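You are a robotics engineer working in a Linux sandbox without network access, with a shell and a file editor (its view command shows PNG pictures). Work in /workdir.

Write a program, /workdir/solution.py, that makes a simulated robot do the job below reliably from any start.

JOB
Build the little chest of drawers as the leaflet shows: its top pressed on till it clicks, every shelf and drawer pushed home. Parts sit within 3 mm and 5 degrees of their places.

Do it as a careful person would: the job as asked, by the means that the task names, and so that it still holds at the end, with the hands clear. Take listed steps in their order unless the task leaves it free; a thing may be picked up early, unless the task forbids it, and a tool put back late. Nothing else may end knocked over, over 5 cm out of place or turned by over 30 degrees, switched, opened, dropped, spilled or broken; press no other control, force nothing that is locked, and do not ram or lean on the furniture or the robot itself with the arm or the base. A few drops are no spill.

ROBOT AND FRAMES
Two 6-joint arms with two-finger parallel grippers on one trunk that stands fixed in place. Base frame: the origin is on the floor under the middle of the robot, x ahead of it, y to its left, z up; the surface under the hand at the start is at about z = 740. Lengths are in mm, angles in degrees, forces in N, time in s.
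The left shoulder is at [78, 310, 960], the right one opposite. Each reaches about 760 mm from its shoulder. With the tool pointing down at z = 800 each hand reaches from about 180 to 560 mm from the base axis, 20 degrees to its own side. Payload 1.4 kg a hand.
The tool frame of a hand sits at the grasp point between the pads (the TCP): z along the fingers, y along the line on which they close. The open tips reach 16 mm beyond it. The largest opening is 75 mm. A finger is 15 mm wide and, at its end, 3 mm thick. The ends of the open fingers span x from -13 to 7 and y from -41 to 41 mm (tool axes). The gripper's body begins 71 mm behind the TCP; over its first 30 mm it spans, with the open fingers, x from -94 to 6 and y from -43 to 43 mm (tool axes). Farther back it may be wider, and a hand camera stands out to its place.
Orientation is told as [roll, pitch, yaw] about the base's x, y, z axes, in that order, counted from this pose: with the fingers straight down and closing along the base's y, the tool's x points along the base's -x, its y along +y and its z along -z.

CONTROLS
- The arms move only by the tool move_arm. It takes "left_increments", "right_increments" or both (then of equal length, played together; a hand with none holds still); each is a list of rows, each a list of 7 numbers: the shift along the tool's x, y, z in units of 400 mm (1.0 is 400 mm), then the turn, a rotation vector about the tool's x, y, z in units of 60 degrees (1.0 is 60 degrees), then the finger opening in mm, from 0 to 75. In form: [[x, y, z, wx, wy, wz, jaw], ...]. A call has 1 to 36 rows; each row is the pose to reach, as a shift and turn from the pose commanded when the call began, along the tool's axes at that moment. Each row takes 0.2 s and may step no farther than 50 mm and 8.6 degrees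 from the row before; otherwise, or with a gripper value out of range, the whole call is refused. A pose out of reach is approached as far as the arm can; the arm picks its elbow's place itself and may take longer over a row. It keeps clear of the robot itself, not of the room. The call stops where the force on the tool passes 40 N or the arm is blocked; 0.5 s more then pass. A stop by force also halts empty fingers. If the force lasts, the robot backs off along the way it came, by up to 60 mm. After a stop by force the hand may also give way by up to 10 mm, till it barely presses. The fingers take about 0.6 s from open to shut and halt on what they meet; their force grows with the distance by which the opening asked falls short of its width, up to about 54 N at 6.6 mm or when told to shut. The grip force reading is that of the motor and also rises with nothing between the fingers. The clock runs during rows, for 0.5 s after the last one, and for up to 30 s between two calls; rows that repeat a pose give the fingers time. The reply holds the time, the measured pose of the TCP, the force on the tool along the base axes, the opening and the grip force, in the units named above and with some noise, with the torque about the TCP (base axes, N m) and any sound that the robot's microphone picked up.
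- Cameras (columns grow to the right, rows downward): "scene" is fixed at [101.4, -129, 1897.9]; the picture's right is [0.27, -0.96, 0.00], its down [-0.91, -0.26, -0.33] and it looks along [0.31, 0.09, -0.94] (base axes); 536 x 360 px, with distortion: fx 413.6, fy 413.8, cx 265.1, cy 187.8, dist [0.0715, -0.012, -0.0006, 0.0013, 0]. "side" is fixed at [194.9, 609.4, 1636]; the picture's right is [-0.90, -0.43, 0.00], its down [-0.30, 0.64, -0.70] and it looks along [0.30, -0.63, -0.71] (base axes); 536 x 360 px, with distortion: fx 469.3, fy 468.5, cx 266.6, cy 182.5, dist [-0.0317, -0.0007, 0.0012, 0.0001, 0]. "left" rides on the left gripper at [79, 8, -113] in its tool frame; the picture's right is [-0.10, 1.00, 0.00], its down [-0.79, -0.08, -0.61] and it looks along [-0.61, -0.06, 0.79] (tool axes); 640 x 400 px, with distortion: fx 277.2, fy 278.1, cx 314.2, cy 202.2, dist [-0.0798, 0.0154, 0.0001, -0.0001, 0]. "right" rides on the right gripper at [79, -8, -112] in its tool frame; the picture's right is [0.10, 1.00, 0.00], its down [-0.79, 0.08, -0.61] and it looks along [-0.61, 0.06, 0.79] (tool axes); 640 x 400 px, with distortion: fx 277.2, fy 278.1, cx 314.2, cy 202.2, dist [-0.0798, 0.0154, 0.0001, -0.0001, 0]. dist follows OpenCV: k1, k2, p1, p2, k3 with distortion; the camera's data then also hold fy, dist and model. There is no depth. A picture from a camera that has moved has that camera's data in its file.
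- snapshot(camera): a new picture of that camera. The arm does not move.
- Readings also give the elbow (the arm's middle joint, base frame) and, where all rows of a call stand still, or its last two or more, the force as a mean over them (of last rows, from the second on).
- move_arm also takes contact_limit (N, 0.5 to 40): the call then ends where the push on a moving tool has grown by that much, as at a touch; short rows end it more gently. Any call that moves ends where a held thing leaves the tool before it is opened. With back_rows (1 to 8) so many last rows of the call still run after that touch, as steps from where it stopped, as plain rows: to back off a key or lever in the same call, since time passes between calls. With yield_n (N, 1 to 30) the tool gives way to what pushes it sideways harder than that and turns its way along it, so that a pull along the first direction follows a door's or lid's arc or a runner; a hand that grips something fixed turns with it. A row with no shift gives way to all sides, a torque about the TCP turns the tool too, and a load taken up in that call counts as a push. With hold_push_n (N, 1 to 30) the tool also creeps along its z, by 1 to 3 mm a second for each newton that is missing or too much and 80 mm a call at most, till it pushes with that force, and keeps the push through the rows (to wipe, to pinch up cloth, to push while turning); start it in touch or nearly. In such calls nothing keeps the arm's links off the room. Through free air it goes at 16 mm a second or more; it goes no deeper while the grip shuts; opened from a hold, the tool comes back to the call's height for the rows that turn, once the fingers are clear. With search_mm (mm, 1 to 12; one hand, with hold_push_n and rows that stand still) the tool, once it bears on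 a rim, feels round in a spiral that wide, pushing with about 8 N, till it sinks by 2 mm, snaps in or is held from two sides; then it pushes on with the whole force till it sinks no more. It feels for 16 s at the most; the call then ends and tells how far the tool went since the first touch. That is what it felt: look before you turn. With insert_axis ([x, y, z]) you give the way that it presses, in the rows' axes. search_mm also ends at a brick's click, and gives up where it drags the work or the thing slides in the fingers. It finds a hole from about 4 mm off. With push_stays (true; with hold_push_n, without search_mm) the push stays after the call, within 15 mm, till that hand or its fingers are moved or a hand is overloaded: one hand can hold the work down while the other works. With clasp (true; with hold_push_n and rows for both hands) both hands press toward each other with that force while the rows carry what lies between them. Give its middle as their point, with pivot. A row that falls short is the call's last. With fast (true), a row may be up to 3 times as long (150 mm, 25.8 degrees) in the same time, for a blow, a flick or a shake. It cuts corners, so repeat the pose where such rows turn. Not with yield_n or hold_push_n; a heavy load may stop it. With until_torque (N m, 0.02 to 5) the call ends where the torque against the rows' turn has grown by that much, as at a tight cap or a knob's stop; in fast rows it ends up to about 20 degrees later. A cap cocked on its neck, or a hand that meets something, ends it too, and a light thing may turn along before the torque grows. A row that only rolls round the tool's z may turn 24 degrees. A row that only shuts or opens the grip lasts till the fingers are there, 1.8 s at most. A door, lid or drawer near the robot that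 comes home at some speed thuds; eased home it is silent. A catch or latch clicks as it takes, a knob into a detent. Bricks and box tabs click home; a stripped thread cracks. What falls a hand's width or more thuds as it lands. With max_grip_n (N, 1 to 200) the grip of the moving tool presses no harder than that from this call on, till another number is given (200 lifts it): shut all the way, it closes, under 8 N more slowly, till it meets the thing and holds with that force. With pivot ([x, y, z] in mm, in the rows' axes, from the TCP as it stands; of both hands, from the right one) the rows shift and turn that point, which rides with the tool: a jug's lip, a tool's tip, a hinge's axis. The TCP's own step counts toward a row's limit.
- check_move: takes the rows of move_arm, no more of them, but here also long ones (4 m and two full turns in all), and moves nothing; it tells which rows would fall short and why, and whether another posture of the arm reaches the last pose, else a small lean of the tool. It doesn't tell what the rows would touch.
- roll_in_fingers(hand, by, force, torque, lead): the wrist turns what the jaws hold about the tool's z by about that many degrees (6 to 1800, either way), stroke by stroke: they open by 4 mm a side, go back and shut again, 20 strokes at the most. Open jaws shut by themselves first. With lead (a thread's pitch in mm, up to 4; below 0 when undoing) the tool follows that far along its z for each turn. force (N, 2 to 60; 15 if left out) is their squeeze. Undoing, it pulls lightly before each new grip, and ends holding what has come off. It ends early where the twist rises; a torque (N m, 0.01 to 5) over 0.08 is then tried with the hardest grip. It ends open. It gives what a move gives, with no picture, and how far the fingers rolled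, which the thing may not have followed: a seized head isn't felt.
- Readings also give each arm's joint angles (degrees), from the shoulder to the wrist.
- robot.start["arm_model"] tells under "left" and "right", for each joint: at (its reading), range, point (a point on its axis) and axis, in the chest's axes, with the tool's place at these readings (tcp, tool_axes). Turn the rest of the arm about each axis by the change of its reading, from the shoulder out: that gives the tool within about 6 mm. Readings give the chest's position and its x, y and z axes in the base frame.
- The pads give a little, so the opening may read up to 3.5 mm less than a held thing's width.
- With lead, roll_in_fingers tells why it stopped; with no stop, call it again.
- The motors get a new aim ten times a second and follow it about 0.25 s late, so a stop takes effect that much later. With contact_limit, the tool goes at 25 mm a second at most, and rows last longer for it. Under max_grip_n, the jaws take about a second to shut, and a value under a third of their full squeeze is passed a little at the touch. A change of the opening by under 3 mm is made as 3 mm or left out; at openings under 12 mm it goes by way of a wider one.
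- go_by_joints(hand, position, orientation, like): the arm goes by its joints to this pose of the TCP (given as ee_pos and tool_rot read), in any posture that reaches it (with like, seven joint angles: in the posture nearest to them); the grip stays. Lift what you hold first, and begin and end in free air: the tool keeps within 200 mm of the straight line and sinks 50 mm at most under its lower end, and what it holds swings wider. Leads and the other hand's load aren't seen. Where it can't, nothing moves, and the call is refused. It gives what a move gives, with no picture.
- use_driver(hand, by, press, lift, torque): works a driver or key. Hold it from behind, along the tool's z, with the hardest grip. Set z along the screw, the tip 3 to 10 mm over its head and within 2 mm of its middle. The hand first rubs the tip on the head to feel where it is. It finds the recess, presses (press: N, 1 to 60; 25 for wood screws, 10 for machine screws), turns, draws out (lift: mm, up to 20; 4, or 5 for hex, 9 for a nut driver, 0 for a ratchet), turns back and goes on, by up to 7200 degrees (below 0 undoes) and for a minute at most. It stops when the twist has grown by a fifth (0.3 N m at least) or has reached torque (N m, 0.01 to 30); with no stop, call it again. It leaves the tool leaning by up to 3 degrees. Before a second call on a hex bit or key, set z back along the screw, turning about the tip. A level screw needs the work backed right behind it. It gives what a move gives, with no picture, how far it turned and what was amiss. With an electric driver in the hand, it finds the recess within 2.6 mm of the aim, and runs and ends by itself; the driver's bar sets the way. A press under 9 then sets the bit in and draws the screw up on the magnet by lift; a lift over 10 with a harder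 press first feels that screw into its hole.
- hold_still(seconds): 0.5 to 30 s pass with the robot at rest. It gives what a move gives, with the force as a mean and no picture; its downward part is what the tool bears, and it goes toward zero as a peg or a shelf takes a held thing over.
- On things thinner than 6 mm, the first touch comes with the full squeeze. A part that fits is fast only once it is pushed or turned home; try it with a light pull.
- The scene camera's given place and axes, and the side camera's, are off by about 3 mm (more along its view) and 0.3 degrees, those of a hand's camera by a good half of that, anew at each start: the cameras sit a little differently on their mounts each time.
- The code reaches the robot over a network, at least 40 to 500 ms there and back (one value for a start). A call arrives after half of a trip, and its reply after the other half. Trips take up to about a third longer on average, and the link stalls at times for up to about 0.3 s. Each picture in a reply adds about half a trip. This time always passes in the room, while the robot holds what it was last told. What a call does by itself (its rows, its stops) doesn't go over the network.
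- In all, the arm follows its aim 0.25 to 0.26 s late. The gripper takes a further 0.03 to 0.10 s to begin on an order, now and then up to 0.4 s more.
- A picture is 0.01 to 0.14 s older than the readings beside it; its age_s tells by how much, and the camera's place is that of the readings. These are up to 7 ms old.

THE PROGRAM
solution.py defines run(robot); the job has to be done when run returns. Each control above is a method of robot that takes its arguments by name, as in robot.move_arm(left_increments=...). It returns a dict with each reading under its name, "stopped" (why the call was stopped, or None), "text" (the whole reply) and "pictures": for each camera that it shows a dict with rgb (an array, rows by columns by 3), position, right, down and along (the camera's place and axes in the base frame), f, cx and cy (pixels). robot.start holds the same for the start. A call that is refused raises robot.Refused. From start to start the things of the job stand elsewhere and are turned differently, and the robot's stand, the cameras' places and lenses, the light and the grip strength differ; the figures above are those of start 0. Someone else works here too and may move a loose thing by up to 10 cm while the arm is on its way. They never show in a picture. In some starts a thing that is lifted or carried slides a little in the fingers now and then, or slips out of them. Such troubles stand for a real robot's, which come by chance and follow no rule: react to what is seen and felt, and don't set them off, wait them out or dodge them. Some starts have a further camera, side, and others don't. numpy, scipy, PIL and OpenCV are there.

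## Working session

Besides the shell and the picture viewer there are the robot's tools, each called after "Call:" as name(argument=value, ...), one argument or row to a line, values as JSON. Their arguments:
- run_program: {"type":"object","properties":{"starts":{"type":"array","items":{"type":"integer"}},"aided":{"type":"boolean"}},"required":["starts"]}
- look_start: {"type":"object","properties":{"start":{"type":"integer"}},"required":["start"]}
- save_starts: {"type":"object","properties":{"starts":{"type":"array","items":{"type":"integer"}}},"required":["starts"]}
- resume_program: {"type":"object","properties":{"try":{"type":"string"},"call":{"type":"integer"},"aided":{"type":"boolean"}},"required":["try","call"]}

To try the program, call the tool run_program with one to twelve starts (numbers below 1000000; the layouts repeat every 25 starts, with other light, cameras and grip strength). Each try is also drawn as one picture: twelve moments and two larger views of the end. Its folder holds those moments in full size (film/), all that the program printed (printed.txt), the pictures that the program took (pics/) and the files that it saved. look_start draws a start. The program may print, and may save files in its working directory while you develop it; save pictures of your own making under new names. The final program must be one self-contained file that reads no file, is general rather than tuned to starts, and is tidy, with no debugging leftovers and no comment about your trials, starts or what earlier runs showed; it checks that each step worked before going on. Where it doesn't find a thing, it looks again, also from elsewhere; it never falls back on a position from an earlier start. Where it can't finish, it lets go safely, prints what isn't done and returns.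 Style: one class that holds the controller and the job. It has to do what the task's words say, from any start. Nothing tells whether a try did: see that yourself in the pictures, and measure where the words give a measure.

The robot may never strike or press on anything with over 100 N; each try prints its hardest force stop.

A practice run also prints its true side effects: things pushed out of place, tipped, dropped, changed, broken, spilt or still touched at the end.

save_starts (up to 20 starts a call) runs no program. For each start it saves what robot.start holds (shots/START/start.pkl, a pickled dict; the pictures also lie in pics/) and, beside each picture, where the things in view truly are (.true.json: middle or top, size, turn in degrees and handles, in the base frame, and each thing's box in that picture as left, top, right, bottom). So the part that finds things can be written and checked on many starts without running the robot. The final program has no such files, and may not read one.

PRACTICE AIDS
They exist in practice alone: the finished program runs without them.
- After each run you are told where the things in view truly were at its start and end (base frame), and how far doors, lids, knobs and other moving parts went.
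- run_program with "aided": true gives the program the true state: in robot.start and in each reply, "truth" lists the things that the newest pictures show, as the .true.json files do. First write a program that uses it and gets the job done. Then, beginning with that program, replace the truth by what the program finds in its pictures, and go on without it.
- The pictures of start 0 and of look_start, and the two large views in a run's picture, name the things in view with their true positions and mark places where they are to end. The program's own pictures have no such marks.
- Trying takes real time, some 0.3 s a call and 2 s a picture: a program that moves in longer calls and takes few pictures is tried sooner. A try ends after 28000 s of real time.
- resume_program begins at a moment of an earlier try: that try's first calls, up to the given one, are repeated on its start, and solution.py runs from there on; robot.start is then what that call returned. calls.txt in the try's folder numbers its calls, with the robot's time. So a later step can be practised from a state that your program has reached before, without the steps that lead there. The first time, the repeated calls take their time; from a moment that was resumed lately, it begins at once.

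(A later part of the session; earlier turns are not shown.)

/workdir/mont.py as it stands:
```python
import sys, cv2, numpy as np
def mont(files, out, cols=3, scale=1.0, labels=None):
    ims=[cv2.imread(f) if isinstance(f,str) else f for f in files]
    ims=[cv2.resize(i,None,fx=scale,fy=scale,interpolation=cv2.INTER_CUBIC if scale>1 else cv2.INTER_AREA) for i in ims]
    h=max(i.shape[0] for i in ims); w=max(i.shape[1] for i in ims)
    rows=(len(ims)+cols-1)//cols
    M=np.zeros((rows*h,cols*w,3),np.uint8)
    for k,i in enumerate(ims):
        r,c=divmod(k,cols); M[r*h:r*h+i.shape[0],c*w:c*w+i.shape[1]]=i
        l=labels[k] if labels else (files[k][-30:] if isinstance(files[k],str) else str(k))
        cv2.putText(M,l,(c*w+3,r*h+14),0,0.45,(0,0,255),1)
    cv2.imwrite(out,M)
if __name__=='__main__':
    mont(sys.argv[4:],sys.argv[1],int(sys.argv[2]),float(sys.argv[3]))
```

View /workdir/tmp/a.png

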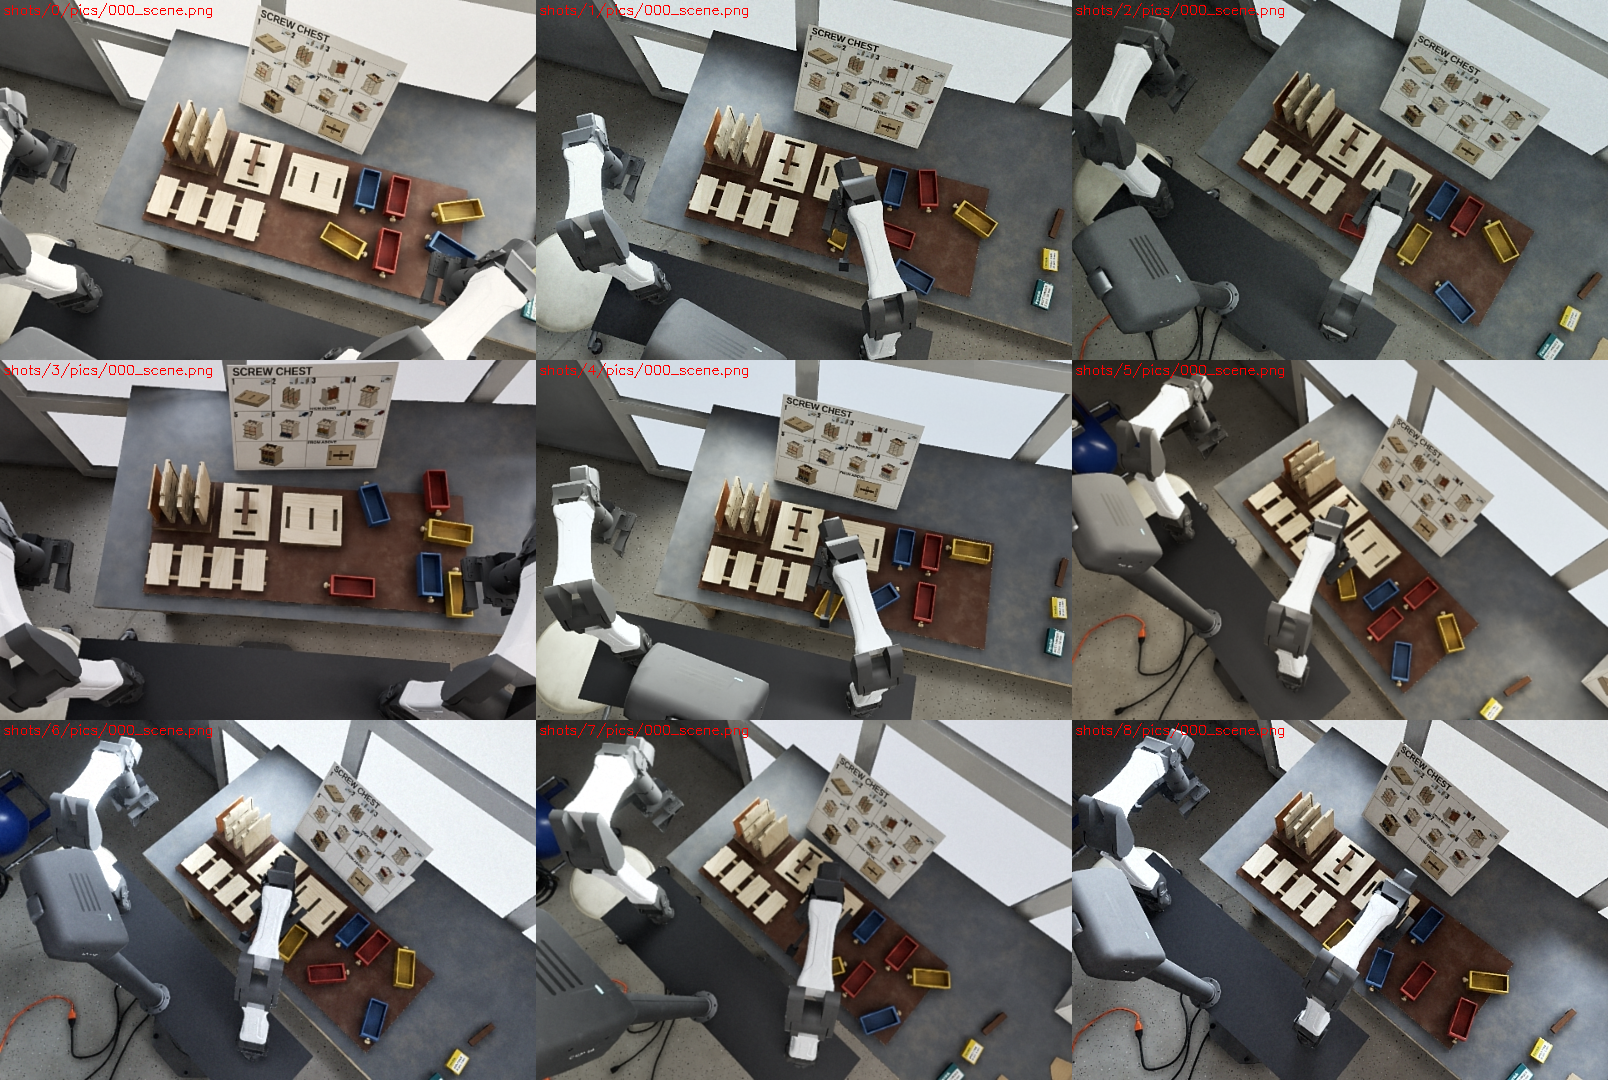

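View /workdir/tmp/b.png

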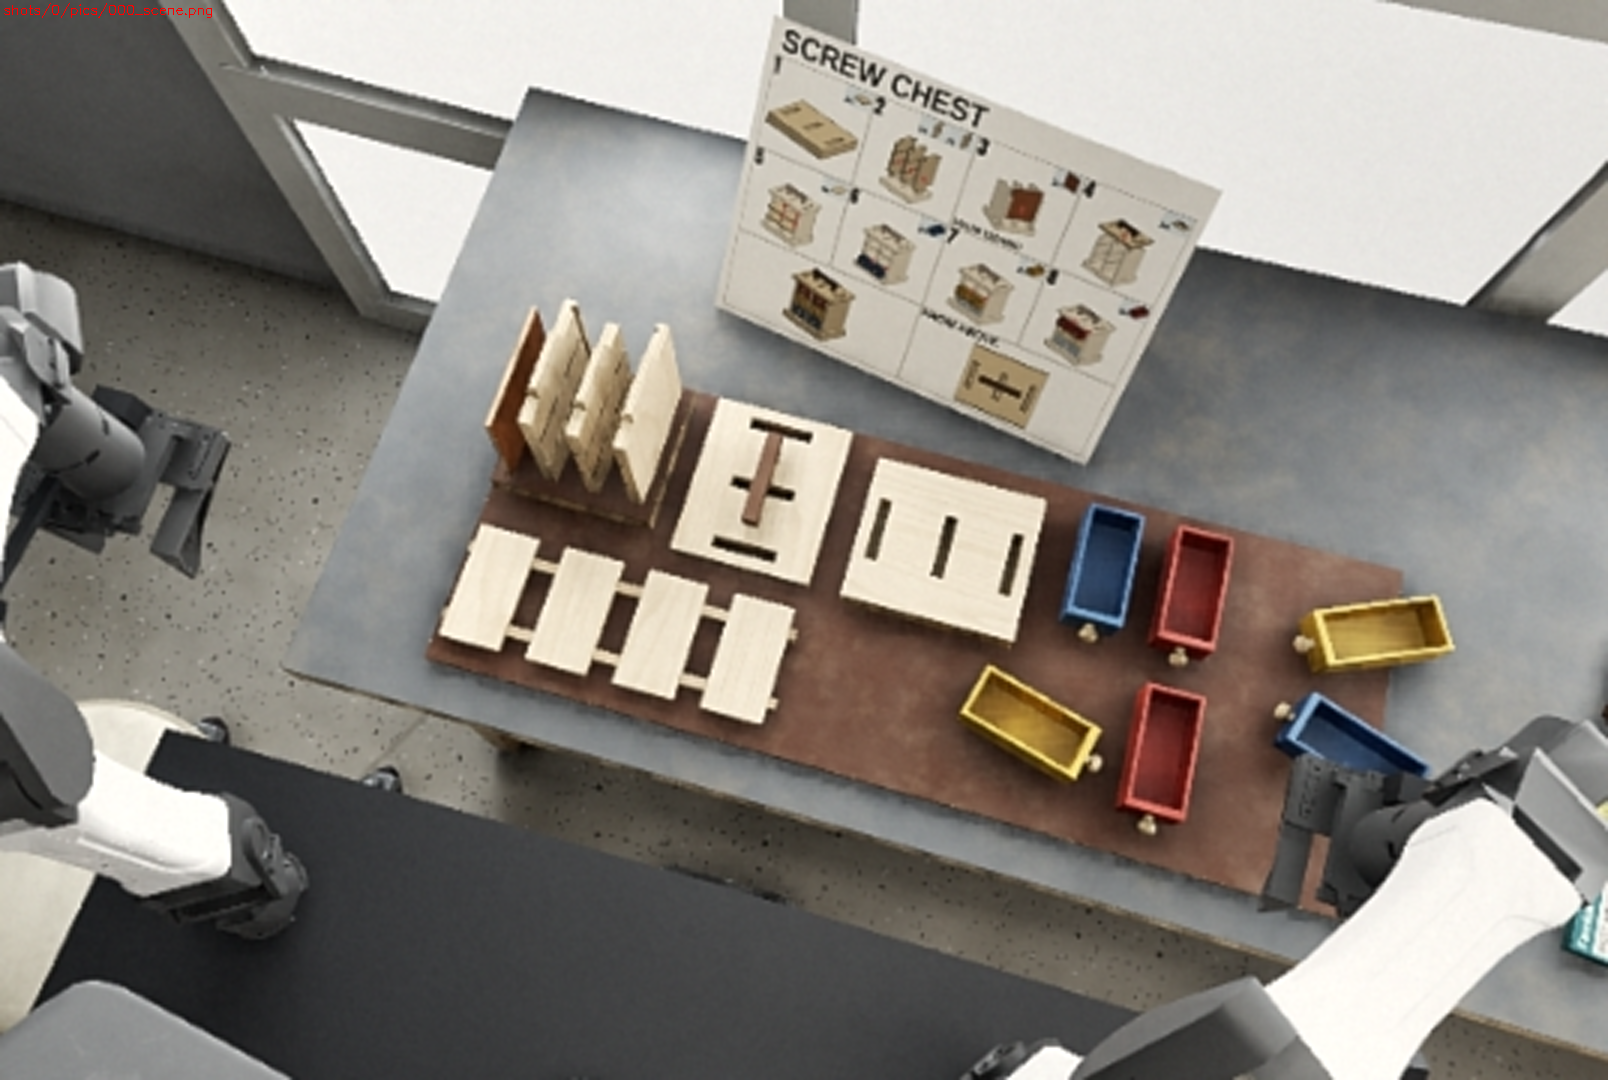

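View /workdir/tmp/c.png

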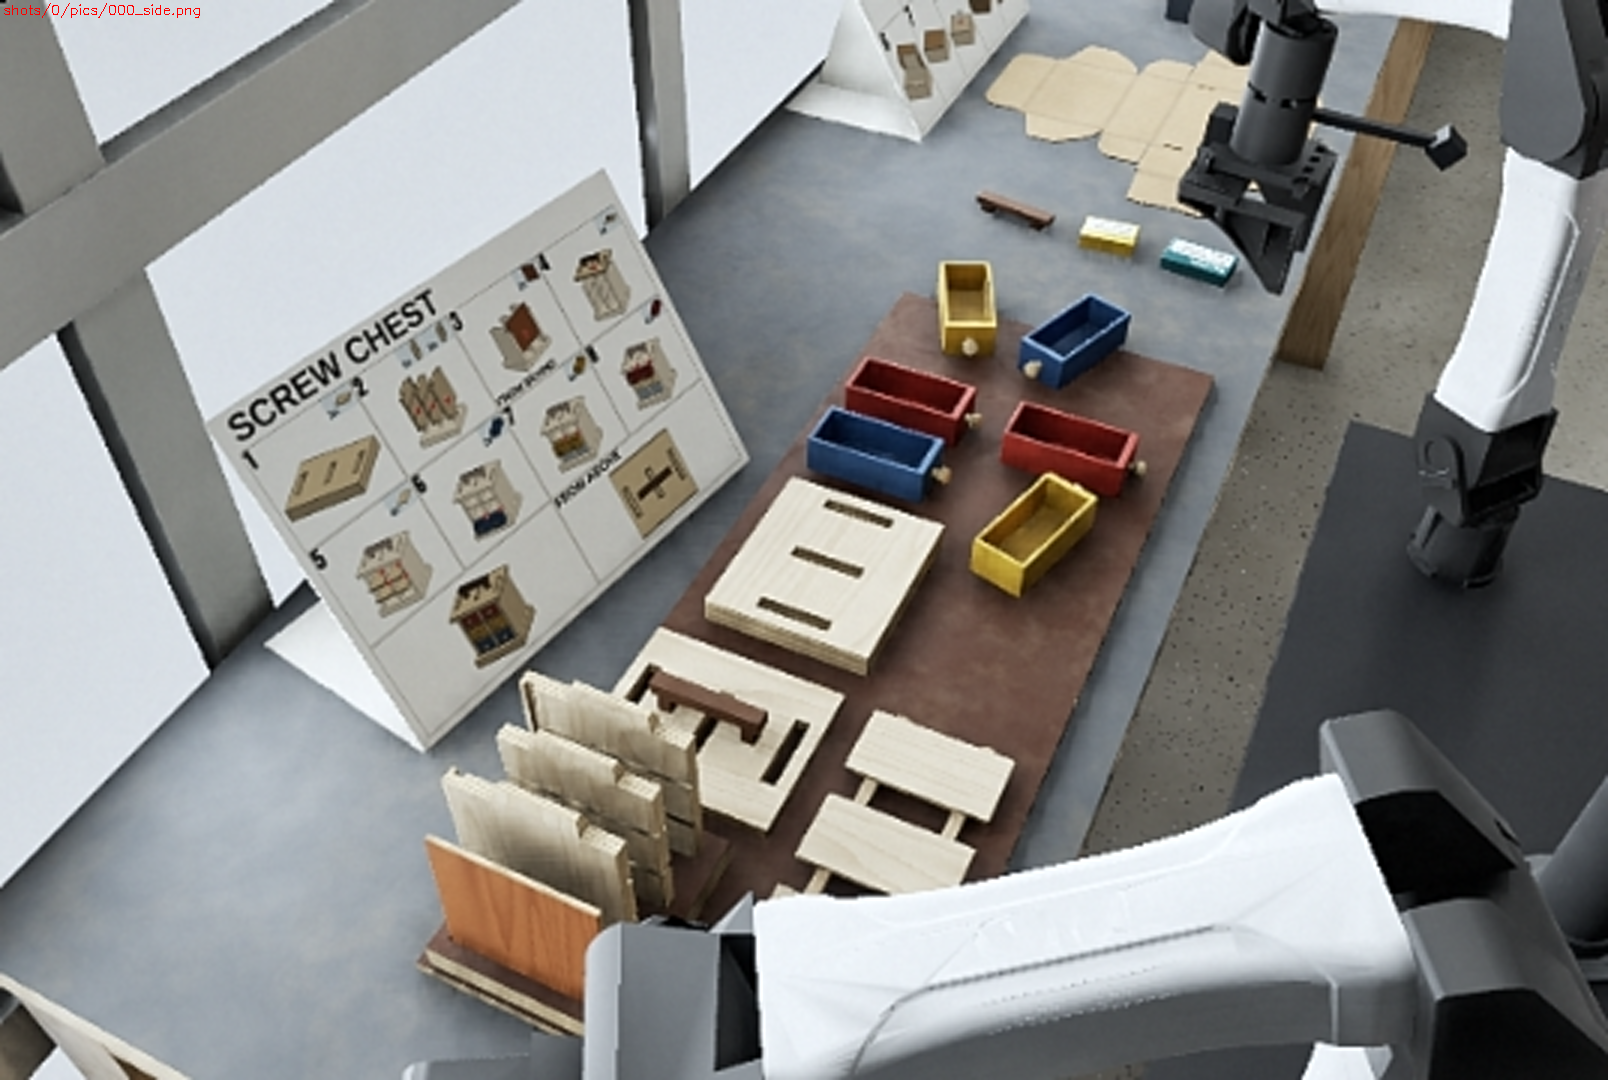

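```bash
cd /workdir; cat > tools_truth.py <<'E'
import json,glob,pickle
def truth(s):
    T={}
    for f in glob.glob(f'shots/{s}/pics/*.true.json'):
        for t in json.load(open(f))['things']:
            T[(t['name'],tuple(t['centre']))]=t
    return list(T.values())
if __name__=='__main__':
  for s in range(25):
    d=pickle.load(open(f'shots/{s}/start.pkl','rb'))
    print('---',s,list(d['pictures']),d['left_ee_pos'],d['right_ee_pos'],d['chest position'], d['pictures']['scene']['position'], d['pictures']['scene']['rgb'].shape, d['pictures']['scene']['f'])
    T=sorted(truth(s),key=lambda t:t['name'])
    print('; '.join(f"{t['name'].replace('chest ','').replace(' screw drawer','')} {[int(c) for c in t['centre']]} {int(t['yaw'])}" for t in T if 'chest' in t['name'] or 'drawer' in t['name']))
E
python3 tools_truth.py; python3 - <<'E'
import sys; sys.path.insert(0,'/workdir')
from tools_truth import *
S={}
for s in range(25):
    for t in truth(s): S.setdefault(t['name'],set()).add((tuple(t['size']),tuple(t.keys())))
for k,v in S.items(): print(k,v)
E
```

```text
--- 0 ['scene', 'right', 'left', 'side'] [276.5, 445.0, 973.5] [247.7, -480.2, 974.1] [0.1, -0.0, 960.1] [ 101.4 -129.  1897.9] (360, 536, 3) 413.6
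blue [439, -551, 768] 160; blue [542, -310, 768] -90; back panel [550, 267, 820] 0; divider [550, 184, 833] -90; shelf [375, 250, 761] -90; shelf [375, 164, 761] -90; shelf [375, 78, 761] -90; shelf [375, -8, 761] -90; side [556, 228, 833] -90; side [556, 140, 833] -90; top [545, 27, 771] 0; red [543, -395, 768] -90; red [383, -395, 768] -90; yellow [381, -281, 768] -16; yellow [552, -557, 768] -156
--- 1 ['scene', 'right', 'left', 'side'] [260.7, 462.2, 973.5] [300.5, -144.6, 1024.9] [-0.1, 0.1, 960.0] [  42.7 -119.9 2220.7] (360, 536, 3) 492.0
blue [304, -359, 768] 165; blue [542, -260, 768] -90; back panel [550, 317, 820] 0; divider [550, 234, 833] -90; parts board [465, -100, 755] -90; shelf [375, 300, 761] -90; shelf [375, 214, 761] -90; shelf [375, 128, 761] -90; shelf [375, 42, 761] -90; side [556, 278, 833] -90; side [556, 190, 833] -90; top [545, 77, 771] 0; red [568, -357, 768] -75; red [407, -281, 768] 175; yellow [373, -141, 768] -104; yellow [523, -501, 768] 157
--- 2 ['scene', 'right', 'left', 'side'] [288.9, 423.4, 995.5] [306.8, -247.2, 975.1] [0.2, 0.0, 960.3] [  95.4 -282.6 2239.4] (360, 536, 3) 492.0
blue [316, -536, 768] 164; blue [542, -360, 768] -90; back panel [550, 217, 820] 0; divider [550, 134, 833] -90; parts board [465, -200, 755] -90; shelf [375, 200, 761] -90; shelf [375, 114, 761] -90; shelf [375, 28, 761] -90; shelf [375, -58, 761] -90; side [556, 178, 833] -90; side [556, 90, 833] -90; top [545, -23, 771] 0; red [543, -445, 768] -90; red [340, -206, 768] 12; yellow [382, -360, 768] -90; yellow [545, -560, 768] 149
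--- 3 ['scene', 'right', 'left', 'side'] [258.0, 471.4, 973.2] [266.9, -453.5, 1000.7] [-0.1, -0.1, 960.2] [ 124.2   -8.9 1879.6] (360, 536, 3) 416.9
blue [383, -430, 768] -90; blue [590, -281, 768] 108; back panel [550, 317, 820] 0; divider [550, 234, 833] -90; shelf [375, 300, 761] -90; shelf [375, 214, 761] -90; shelf [375, 128, 761] -90; shelf [375, 42, 761] -90; side [556, 278, 833] -90; side [556, 190, 833] -90; top [545, 77, 771] 0; red [343, -217, 768] 179; red [629, -458, 768] -87; yellow [349, -501, 768] 91; yellow [514, -478, 768] 174
--- 4 ['scene', 'right', 'left', 'side'] [288.9, 424.6, 1016.8] [290.5, -163.4, 1022.0] [0.1, 0.1, 960.0] [  -6.9 -144.  2233.2] (360, 536, 3) 492.0
blue [374, -317, 768] 43; blue [542, -360, 768] -90; back panel [550, 217, 820] 0; divider [550, 134, 833] -90; parts board [465, -200, 755] -90; shelf [375, 200, 761] -90; shelf [375, 114, 761] -90; shelf [375, 28, 761] -90; shelf [375, -58, 761] -90; side [556, 178, 833] -90; side [556, 90, 833] -90; top [545, -23, 771] 0; red [543, -445, 768] -90; red [383, -445, 768] -90; yellow [336, -173, 768] 73; yellow [582, -555, 768] -179
--- 5 ['scene', 'right', 'left', 'side'] [263.3, 465.5, 973.4] [297.0, -142.6, 1000.8] [0.0, -0.0, 959.9] [  77.6 -474.6 2162.2] (360, 536, 3) 425.0
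blue [343, -469, 768] -49; blue [453, -264, 768] 86; back panel [550, 317, 820] 0; divider [550, 234, 833] -90; parts board [465, -100, 755] -90; shelf [375, 300, 761] -90; shelf [375, 214, 761] -90; shelf [375, 128, 761] -90; shelf [375, 42, 761] -90; side [556, 278, 833] -90; side [556, 190, 833] -90; top [545, 77, 771] 0; red [543, -345, 768] -90; red [383, -345, 768] -90; yellow [388, -147, 768] 149; yellow [534, -492, 768] 152
--- 6 ['scene', 'right', 'left', 'side'] [261.7, 463.6, 973.3] [315.0, -108.3, 975.1] [0.1, -0.0, 960.1] [   8.3 -399.8 2162.7] (360, 536, 3) 446.1
blue [373, -495, 768] -66; blue [542, -260, 768] -90; back panel [550, 317, 820] 0; divider [550, 234, 833] -90; parts board [465, -100, 755] -90; shelf [375, 300, 761] -90; shelf [375, 214, 761] -90; shelf [375, 128, 761] -90; shelf [375, 42, 761] -90; side [556, 278, 833] -90; side [556, 190, 833] -90; top [545, 77, 771] 0; red [543, -345, 768] -90; red [390, -302, 768] 50; yellow [371, -150, 768] -80; yellow [578, -454, 768] 125
--- 7 ['scene', 'right', 'left', 'side'] [246.5, 481.5, 973.5] [317.4, -100.2, 975.9] [-0.0, 0.1, 959.8] [ 157.6 -211.9 1880.8] (360, 536, 3) 328.6
blue [296, -428, 768] 61; blue [493, -210, 768] -90; back panel [500, 367, 820] 0; divider [500, 284, 833] -90; plinth [480, -60, 761] -90; shelf [325, 350, 761] -90; shelf [325, 264, 761] -90; shelf [325, 178, 761] -90; shelf [325, 92, 761] -90; side [506, 328, 833] -90; side [506, 240, 833] -90; top [523, 114, 771] -178; red [494, -345, 768] -90; red [333, -295, 768] -90; yellow [298, -200, 768] 58; yellow [496, -458, 768] -142
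--- 8 ['scene', 'right', 'left', 'side'] [295.4, 408.2, 974.4] [354.0, -273.8, 975.6] [0.0, -0.0, 960.1] [  49.7 -401.2 2221.3] (360, 536, 3) 473.5
blue [339, -333, 768] -72; blue [542, -360, 768] -90; back panel [550, 217, 820] 0; divider [550, 134, 833] -90; plinth [530, -210, 761] -90; shelf [375, 200, 761] -90; shelf [375, 114, 761] -90; shelf [375, 28, 761] -90; shelf [375, -58, 761] -90; side [556, 178, 833] -90; side [556, 90, 833] -90; top [545, -23, 771] 0; red [378, -615, 768] -73; red [383, -445, 768] -90; yellow [336, -178, 768] -94; yellow [520, -602, 768] -147
--- 9 ['scene', 'right', 'left', 'side'] [264.9, 465.2, 1012.1] [301.7, -140.8, 975.8] [-0.1, 0.0, 960.0] [ 123.4 -285.6 1890.6] (360, 536, 3) 358.8
blue [299, -419, 768] 93; blue [492, -260, 768] -90; back panel [500, 317, 820] 0; divider [500, 234, 833] -90; parts board [415, -100, 755] -90; shelf [325, 300, 761] -90; shelf [325, 214, 761] -90; shelf [325, 128, 761] -90; shelf [325, 42, 761] -90; side [506, 278, 833] -90; side [506, 190, 833] -90; top [495, 77, 771] 0; red [493, -345, 768] -90; red [322, -336, 768] 93; yellow [324, -179, 768] 42; yellow [384, -530, 768] -47
--- 10 ['scene', 'right', 'left', 'side'] [336.7, 207.2, 974.5] [269.8, -55.0, 1004.8] [0.1, -0.1, 960.1] [ 672.4  -88.4 1827. ] (360, 536, 3) 388.5
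blue [344, -460, 768] 33; blue [492, -210, 768] -90; back panel [500, 367, 820] 0; divider [500, 284, 833] -90; parts board [415, -50, 755] -90; shelf [325, 350, 761] -90; shelf [325, 264, 761] -90; shelf [325, 178, 761] -90; shelf [325, 92, 761] -90; side [506, 328, 833] -90; side [506, 240, 833] -90; top [495, 127, 771] 0; red [493, -295, 768] -90; red [323, -295, 768] -102; yellow [319, -163, 768] 17; yellow [564, -418, 768] -41
--- 11 ['scene', 'right', 'left', 'side'] [260.4, 465.3, 973.2] [301.9, -141.1, 975.5] [0.0, -0.2, 959.7] [  78.6 -138.5 2234.1] (360, 536, 3) 492.0
blue [364, -351, 768] 71; blue [542, -260, 768] -90; back panel [550, 317, 820] 0; divider [550, 234, 833] -90; parts board [465, -100, 755] -90; shelf [375, 300, 761] -90; shelf [375, 214, 761] -90; shelf [375, 128, 761] -90; shelf [375, 42, 761] -90; side [556, 278, 833] -90; side [556, 190, 833] -90; top [545, 77, 771] 0; red [543, -345, 768] -90; red [352, -512, 768] 93; yellow [371, -157, 768] 37; yellow [515, -454, 768] -153
--- 12 ['scene', 'right', 'left', 'side'] [288.8, 423.0, 972.4] [230.4, -501.8, 973.6] [-0.2, -0.0, 960.1] [ 228.5 -295.  1910.4] (360, 536, 3) 421.9
blue [344, -581, 768] 76; blue [542, -360, 768] -90; back panel [550, 217, 820] 0; divider [550, 134, 833] -90; shelf [375, 200, 761] -90; shelf [375, 114, 761] -90; shelf [375, 28, 761] -90; shelf [375, -58, 761] -90; side [556, 178, 833] -90; side [556, 90, 833] -90; top [556, -30, 771] -170; red [543, -445, 768] -90; red [320, -386, 768] 31; yellow [339, -188, 768] 42; yellow [551, -605, 768] -106
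--- 13 ['scene', 'right', 'left', 'side'] [289.7, 426.1, 973.2] [353.9, -280.3, 975.4] [-0.0, 0.0, 960.0] [ 114.7 -332.4 1908.8] (360, 536, 3) 358.8
blue [323, -558, 768] -141; blue [542, -360, 768] -90; back panel [550, 217, 820] 0; divider [550, 134, 833] -90; plinth [530, -210, 761] -90; shelf [375, 200, 761] -90; shelf [375, 114, 761] -90; shelf [375, 28, 761] -90; shelf [375, -58, 761] -90; side [556, 178, 833] -90; side [556, 90, 833] -90; top [545, -23, 771] 0; red [543, -445, 768] -90; red [383, -445, 768] -90; yellow [353, -193, 768] 49; yellow [554, -606, 768] -21
--- 14 ['scene', 'right', 'left', 'side'] [278.4, 439.8, 999.1] [329.5, -216.9, 975.6] [0.0, -0.0, 960.2] [ 134.3 -246.3 1897.5] (360, 536, 3) 375.3
blue [389, -576, 768] -69; blue [355, -179, 768] -6; back panel [550, 217, 820] 0; divider [550, 134, 833] -90; parts board [465, -200, 755] -90; shelf [375, 200, 761] -90; shelf [375, 114, 761] -90; shelf [375, 28, 761] -90; shelf [375, -58, 761] -90; side [556, 178, 833] -90; side [556, 90, 833] -90; top [545, -23, 771] 0; red [556, -363, 768] 61; red [383, -445, 768] -90; yellow [364, -337, 768] 170; yellow [542, -560, 768] -36
--- 15 ['scene', 'right', 'left', 'side'] [287.9, 423.7, 1015.8] [329.3, -220.8, 975.4] [-0.2, 0.0, 959.9] [ 331.1 -166.3 1971.1] (360, 536, 3) 325.5
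blue [380, -626, 768] -91; blue [542, -360, 768] -90; back panel [550, 217, 820] 0; divider [550, 134, 833] -90; parts board [465, -200, 755] -90; shelf [375, 200, 761] -90; shelf [375, 114, 761] -90; shelf [375, 28, 761] -90; shelf [375, -58, 761] -90; side [556, 178, 833] -90; side [556, 90, 833] -90; top [545, -23, 771] 0; red [543, -445, 768] -90; red [337, -388, 768] 64; yellow [346, -199, 768] -42; yellow [618, -600, 768] 26
--- 16 ['scene', 'right', 'left', 'side'] [274.2, 442.3, 1006.6] [297.8, -144.4, 976.4] [0.1, 0.1, 960.0] [ -29.1 -123.5 2226.7] (360, 536, 3) 492.0
blue [332, -493, 768] -69; blue [542, -310, 768] -90; back panel [550, 267, 820] 0; divider [550, 184, 833] -90; parts board [465, -150, 755] -90; shelf [375, 250, 761] -90; shelf [375, 164, 761] -90; shelf [375, 78, 761] -90; shelf [375, -8, 761] -90; side [556, 228, 833] -90; side [556, 140, 833] -90; top [545, 27, 771] 0; red [543, -395, 768] -90; red [395, -323, 768] 57; yellow [336, -170, 768] -114; yellow [564, -546, 768] 167
--- 17 ['scene', 'right', 'left', 'side'] [285.1, 422.5, 972.2] [287.3, -170.6, 1003.5] [0.1, -0.2, 960.0] [ 556.9 -188.8 1940.7] (360, 536, 3) 437.2
blue [570, -529, 768] -94; blue [520, -403, 768] -31; back panel [550, 217, 820] 0; divider [550, 134, 833] -90; parts board [465, -200, 755] -90; shelf [375, 200, 761] -90; shelf [375, 114, 761] -90; shelf [375, 28, 761] -90; shelf [375, -58, 761] -90; side [556, 178, 833] -90; side [556, 90, 833] -90; top [545, -23, 771] 0; red [374, -364, 768] 93; red [383, -445, 768] -90; yellow [373, -190, 768] 39; yellow [389, -619, 768] 76
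--- 18 ['scene', 'right', 'left', 'side'] [244.1, 484.6, 973.4] [276.0, -438.7, 1011.8] [0.1, 0.1, 960.0] [  96.3 -106.3 1867.1] (360, 536, 3) 407.2
blue [341, -430, 768] 9; blue [493, -210, 768] -90; back panel [500, 367, 820] 0; divider [500, 284, 833] -90; shelf [325, 350, 761] -90; shelf [325, 264, 761] -90; shelf [325, 178, 761] -90; shelf [325, 92, 761] -90; side [506, 328, 833] -90; side [506, 240, 833] -90; top [495, 127, 771] 0; red [493, -295, 768] -90; red [238, -366, 766] -4; yellow [278, -188, 768] 146; yellow [538, -417, 768] 17
--- 19 ['scene', 'right', 'left', 'side'] [270.9, 453.8, 1022.0] [308.5, -125.9, 975.9] [-0.2, 0.1, 960.1] [ 175.7 -205.6 1895.5] (360, 536, 3) 357.6
blue [288, -147, 768] -172; blue [480, -249, 768] -78; back panel [500, 317, 820] 0; divider [500, 234, 833] -90; parts board [415, -100, 755] -90; shelf [325, 300, 761] -90; shelf [325, 214, 761] -90; shelf [325, 128, 761] -90; shelf [325, 42, 761] -90; side [506, 278, 833] -90; side [506, 190, 833] -90; top [495, 77, 771] 0; red [349, -506, 768] -9; red [354, -363, 768] -68; yellow [332, -260, 768] -90; yellow [496, -455, 768] -157
--- 20 ['scene', 'right', 'left', 'side'] [285.3, 426.3, 1004.4] [314.3, -231.1, 975.5] [-0.0, -0.1, 960.1] [  32.6 -292.6 2225.1] (360, 536, 3) 492.0
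blue [384, -563, 768] -23; blue [350, -291, 768] -159; back panel [550, 217, 820] 0; divider [550, 134, 833] -90; parts board [465, -200, 755] -90; shelf [375, 200, 761] -90; shelf [375, 114, 761] -90; shelf [375, 28, 761] -90; shelf [375, -58, 761] -90; side [556, 178, 833] -90; side [556, 90, 833] -90; top [545, -23, 771] 0; red [581, -410, 768] -107; red [383, -445, 768] -90; yellow [349, -150, 768] 103; yellow [560, -579, 768] 73
--- 21 ['scene', 'right', 'left', 'side'] [261.4, 465.8, 973.7] [319.7, -104.9, 975.7] [-0.0, 0.2, 960.0] [ 153.6 -274.6 1895.3] (360, 536, 3) 312.9
blue [267, -489, 768] 158; blue [492, -260, 768] -90; back panel [500, 317, 820] 0; divider [500, 234, 833] -90; parts board [415, -100, 755] -90; shelf [325, 300, 761] -90; shelf [325, 214, 761] -90; shelf [325, 128, 761] -90; shelf [325, 42, 761] -90; side [506, 278, 833] -90; side [506, 190, 833] -90; top [495, 77, 771] 0; red [493, -345, 768] -90; red [376, -441, 768] 3; yellow [300, -264, 768] -176; yellow [511, -458, 768] -95
--- 22 ['scene', 'right', 'left', 'side'] [280.8, 434.0, 998.3] [239.9, -488.9, 993.9] [0.0, -0.2, 960.0] [ 231.9  -95.6 1957.9] (360, 536, 3) 405.1
blue [331, -560, 768] 126; blue [348, -137, 768] 93; back panel [550, 217, 820] 0; divider [550, 134, 833] -90; shelf [375, 200, 761] -90; shelf [375, 114, 761] -90; shelf [375, 28, 761] -90; shelf [375, -58, 761] -90; side [556, 178, 833] -90; side [556, 90, 833] -90; top [545, -23, 771] 0; red [565, -479, 768] 109; red [383, -445, 768] -90; yellow [324, -271, 768] 22; yellow [535, -620, 768] 156
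--- 23 ['scene', 'right', 'left', 'side'] [291.3, 409.3, 971.5] [314.5, -242.0, 1011.0] [0.1, 0.1, 960.0] [ 174.1 -312.4 1882.4] (360, 536, 3) 354.2
blue [383, -530, 768] -90; blue [542, -360, 768] -90; back panel [550, 217, 820] 0; divider [550, 134, 833] -90; parts board [465, -200, 755] -90; shelf [375, 200, 761] -90; shelf [375, 114, 761] -90; shelf [375, 28, 761] -90; shelf [375, -58, 761] -90; side [556, 178, 833] -90; side [556, 90, 833] -90; top [545, -23, 771] 0; red [458, -607, 768] 86; red [379, -425, 768] 44; yellow [313, -180, 768] -5; yellow [564, -526, 768] -91
--- 24 ['scene', 'right', 'left', 'side'] [268.3, 452.5, 1015.7] [301.5, -141.7, 975.3] [-0.2, 0.2, 960.0] [  -3.  -345.2 2186.4] (360, 536, 3) 485.0
blue [351, -516, 768] 78; blue [392, -157, 768] -171; back panel [550, 267, 820] 0; divider [550, 184, 833] -90; parts board [465, -150, 755] -90; shelf [375, 250, 761] -90; shelf [375, 164, 761] -90; shelf [375, 78, 761] -90; shelf [375, -8, 761] -90; side [556, 228, 833] -90; side [556, 140, 833] -90; top [545, 27, 771] 0; red [543, -395, 768] -90; red [383, -395, 768] -90; yellow [369, -295, 768] 90; yellow [518, -516, 768] -161
chest side {((12.0, 128.0, 163.0), ('name', 'centre', 'size', 'yaw', 'tilt', 'foot_top_z')), ((12.0, 128.0, 163.0), ('name', 'centre', 'size', 'yaw', 'tilt', 'foot_top_z', 'box'))}
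chest divider {((12.0, 116.0, 163.0), ('name', 'centre', 'size', 'yaw', 'tilt', 'foot_top_z')), ((12.0, 116.0, 163.0), ('name', 'centre', 'size', 'yaw', 'tilt', 'foot_top_z', 'box'))}
chest back panel {((127.0, 6.0, 130.0), ('name', 'centre', 'size', 'yaw', 'tilt', 'foot_top_z', 'box')), ((127.0, 6.0, 130.0), ('name', 'centre', 'size', 'yaw', 'tilt', 'foot_top_z'))}
chest shelf {((60.0, 116.0, 6.0), ('name', 'centre', 'size', 'yaw', 'tilt', 'foot_top_z', 'box'))}
blue screw drawer {((52.0, 130.0, 38.0), ('name', 'centre', 'size', 'yaw', 'tilt', 'foot_top_z')), ((52.0, 130.0, 38.0), ('name', 'centre', 'size', 'yaw', 'tilt', 'foot_top_z', 'box'))}
yellow screw drawer {((52.0, 130.0, 38.0), ('name', 'centre', 'size', 'yaw', 'tilt', 'foot_top_z')), ((52.0, 130.0, 38.0), ('name', 'centre', 'size', 'yaw', 'tilt', 'foot_top_z', 'box'))}
red screw drawer {((52.0, 130.0, 38.0), ('name', 'centre', 'size', 'yaw', 'tilt', 'foot_top_z')), ((52.0, 130.0, 38.0), ('name', 'centre', 'size', 'yaw', 'tilt', 'foot_top_z', 'box'))}
chest top {((168.0, 140.0, 44.0), ('name', 'centre', 'size', 'yaw', 'tilt', 'foot_top_z', 'box'))}
hinge box {((75.0, 45.0, 16.0), ('name', 'centre', 'size', 'yaw', 'tilt', 'foot_top_z'))}
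chest parts board {((880.0, 340.0, 31.0), ('name', 'centre', 'size', 'yaw', 'tilt', 'foot_top_z', 'box'))}
chest plinth {((168.0, 148.0, 24.0), ('name', 'centre', 'size', 'yaw', 'tilt', 'foot_top_z', 'box'))}
```

Call:
look_start(
  start=3,
)

```text
clock: 0.0
left_ee_pos: [258.0, 471.4, 973.2]
left_tool_rot: [0.4, -0.1, 0.3]
left_ft_force: [0.8, -0.2, -0.3]
left_ft_torque: [0.0, -0.02, 0.04]
left_finger_gap: 75.2
left_grip_force: 0.0
left_joint angles: [-35.2, 5.1, 0.0, 100.8, 73.8, 90.3, -34.9]
left_elbow: [95.2, 324.9, 1222.9]
right_ee_pos: [266.9, -453.5, 1000.7]
right_tool_rot: [-0.8, 0.5, -0.3]
right_ft_force: [-0.1, 0.0, 0.1]
right_ft_torque: [-0.01, 0.0, 0.02]
right_finger_gap: 75.2
right_grip_force: 0.1
right_joint angles: [-31.0, 4.9, 0.0, 94.8, 80.3, 90.9, -30.7]
right_elbow: [97.0, -322.1, 1223.0]
chest position: [-0.1, -0.1, 960.2]
chest axes: [[1.0, 0.0, 0.0], [0.0, 1.0, 0.0], [0.0, 0.0, 1.0]]
pictures: runs/003_start3/pics/000_scene.png, runs/003_start3/pics/000_right.png, runs/003_start3/pics/000_left.png, runs/003_start3/pics/000_side.png
```

View /workdir/runs/003_start3/pics/000_scene.png

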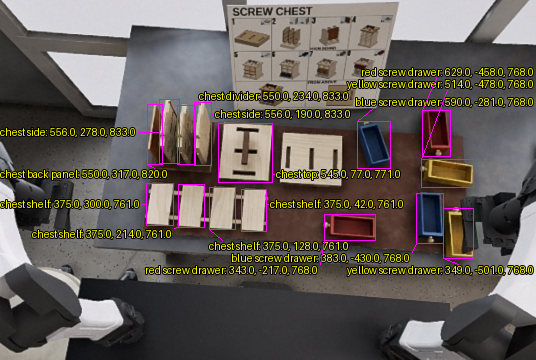

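```bash
cd /workdir; python3 mont.py tmp/a.png 4 0.85 $(for i in $(seq 9 24); do echo shots/$i/pics/000_scene.png; done)
```

```text
(no output)
```

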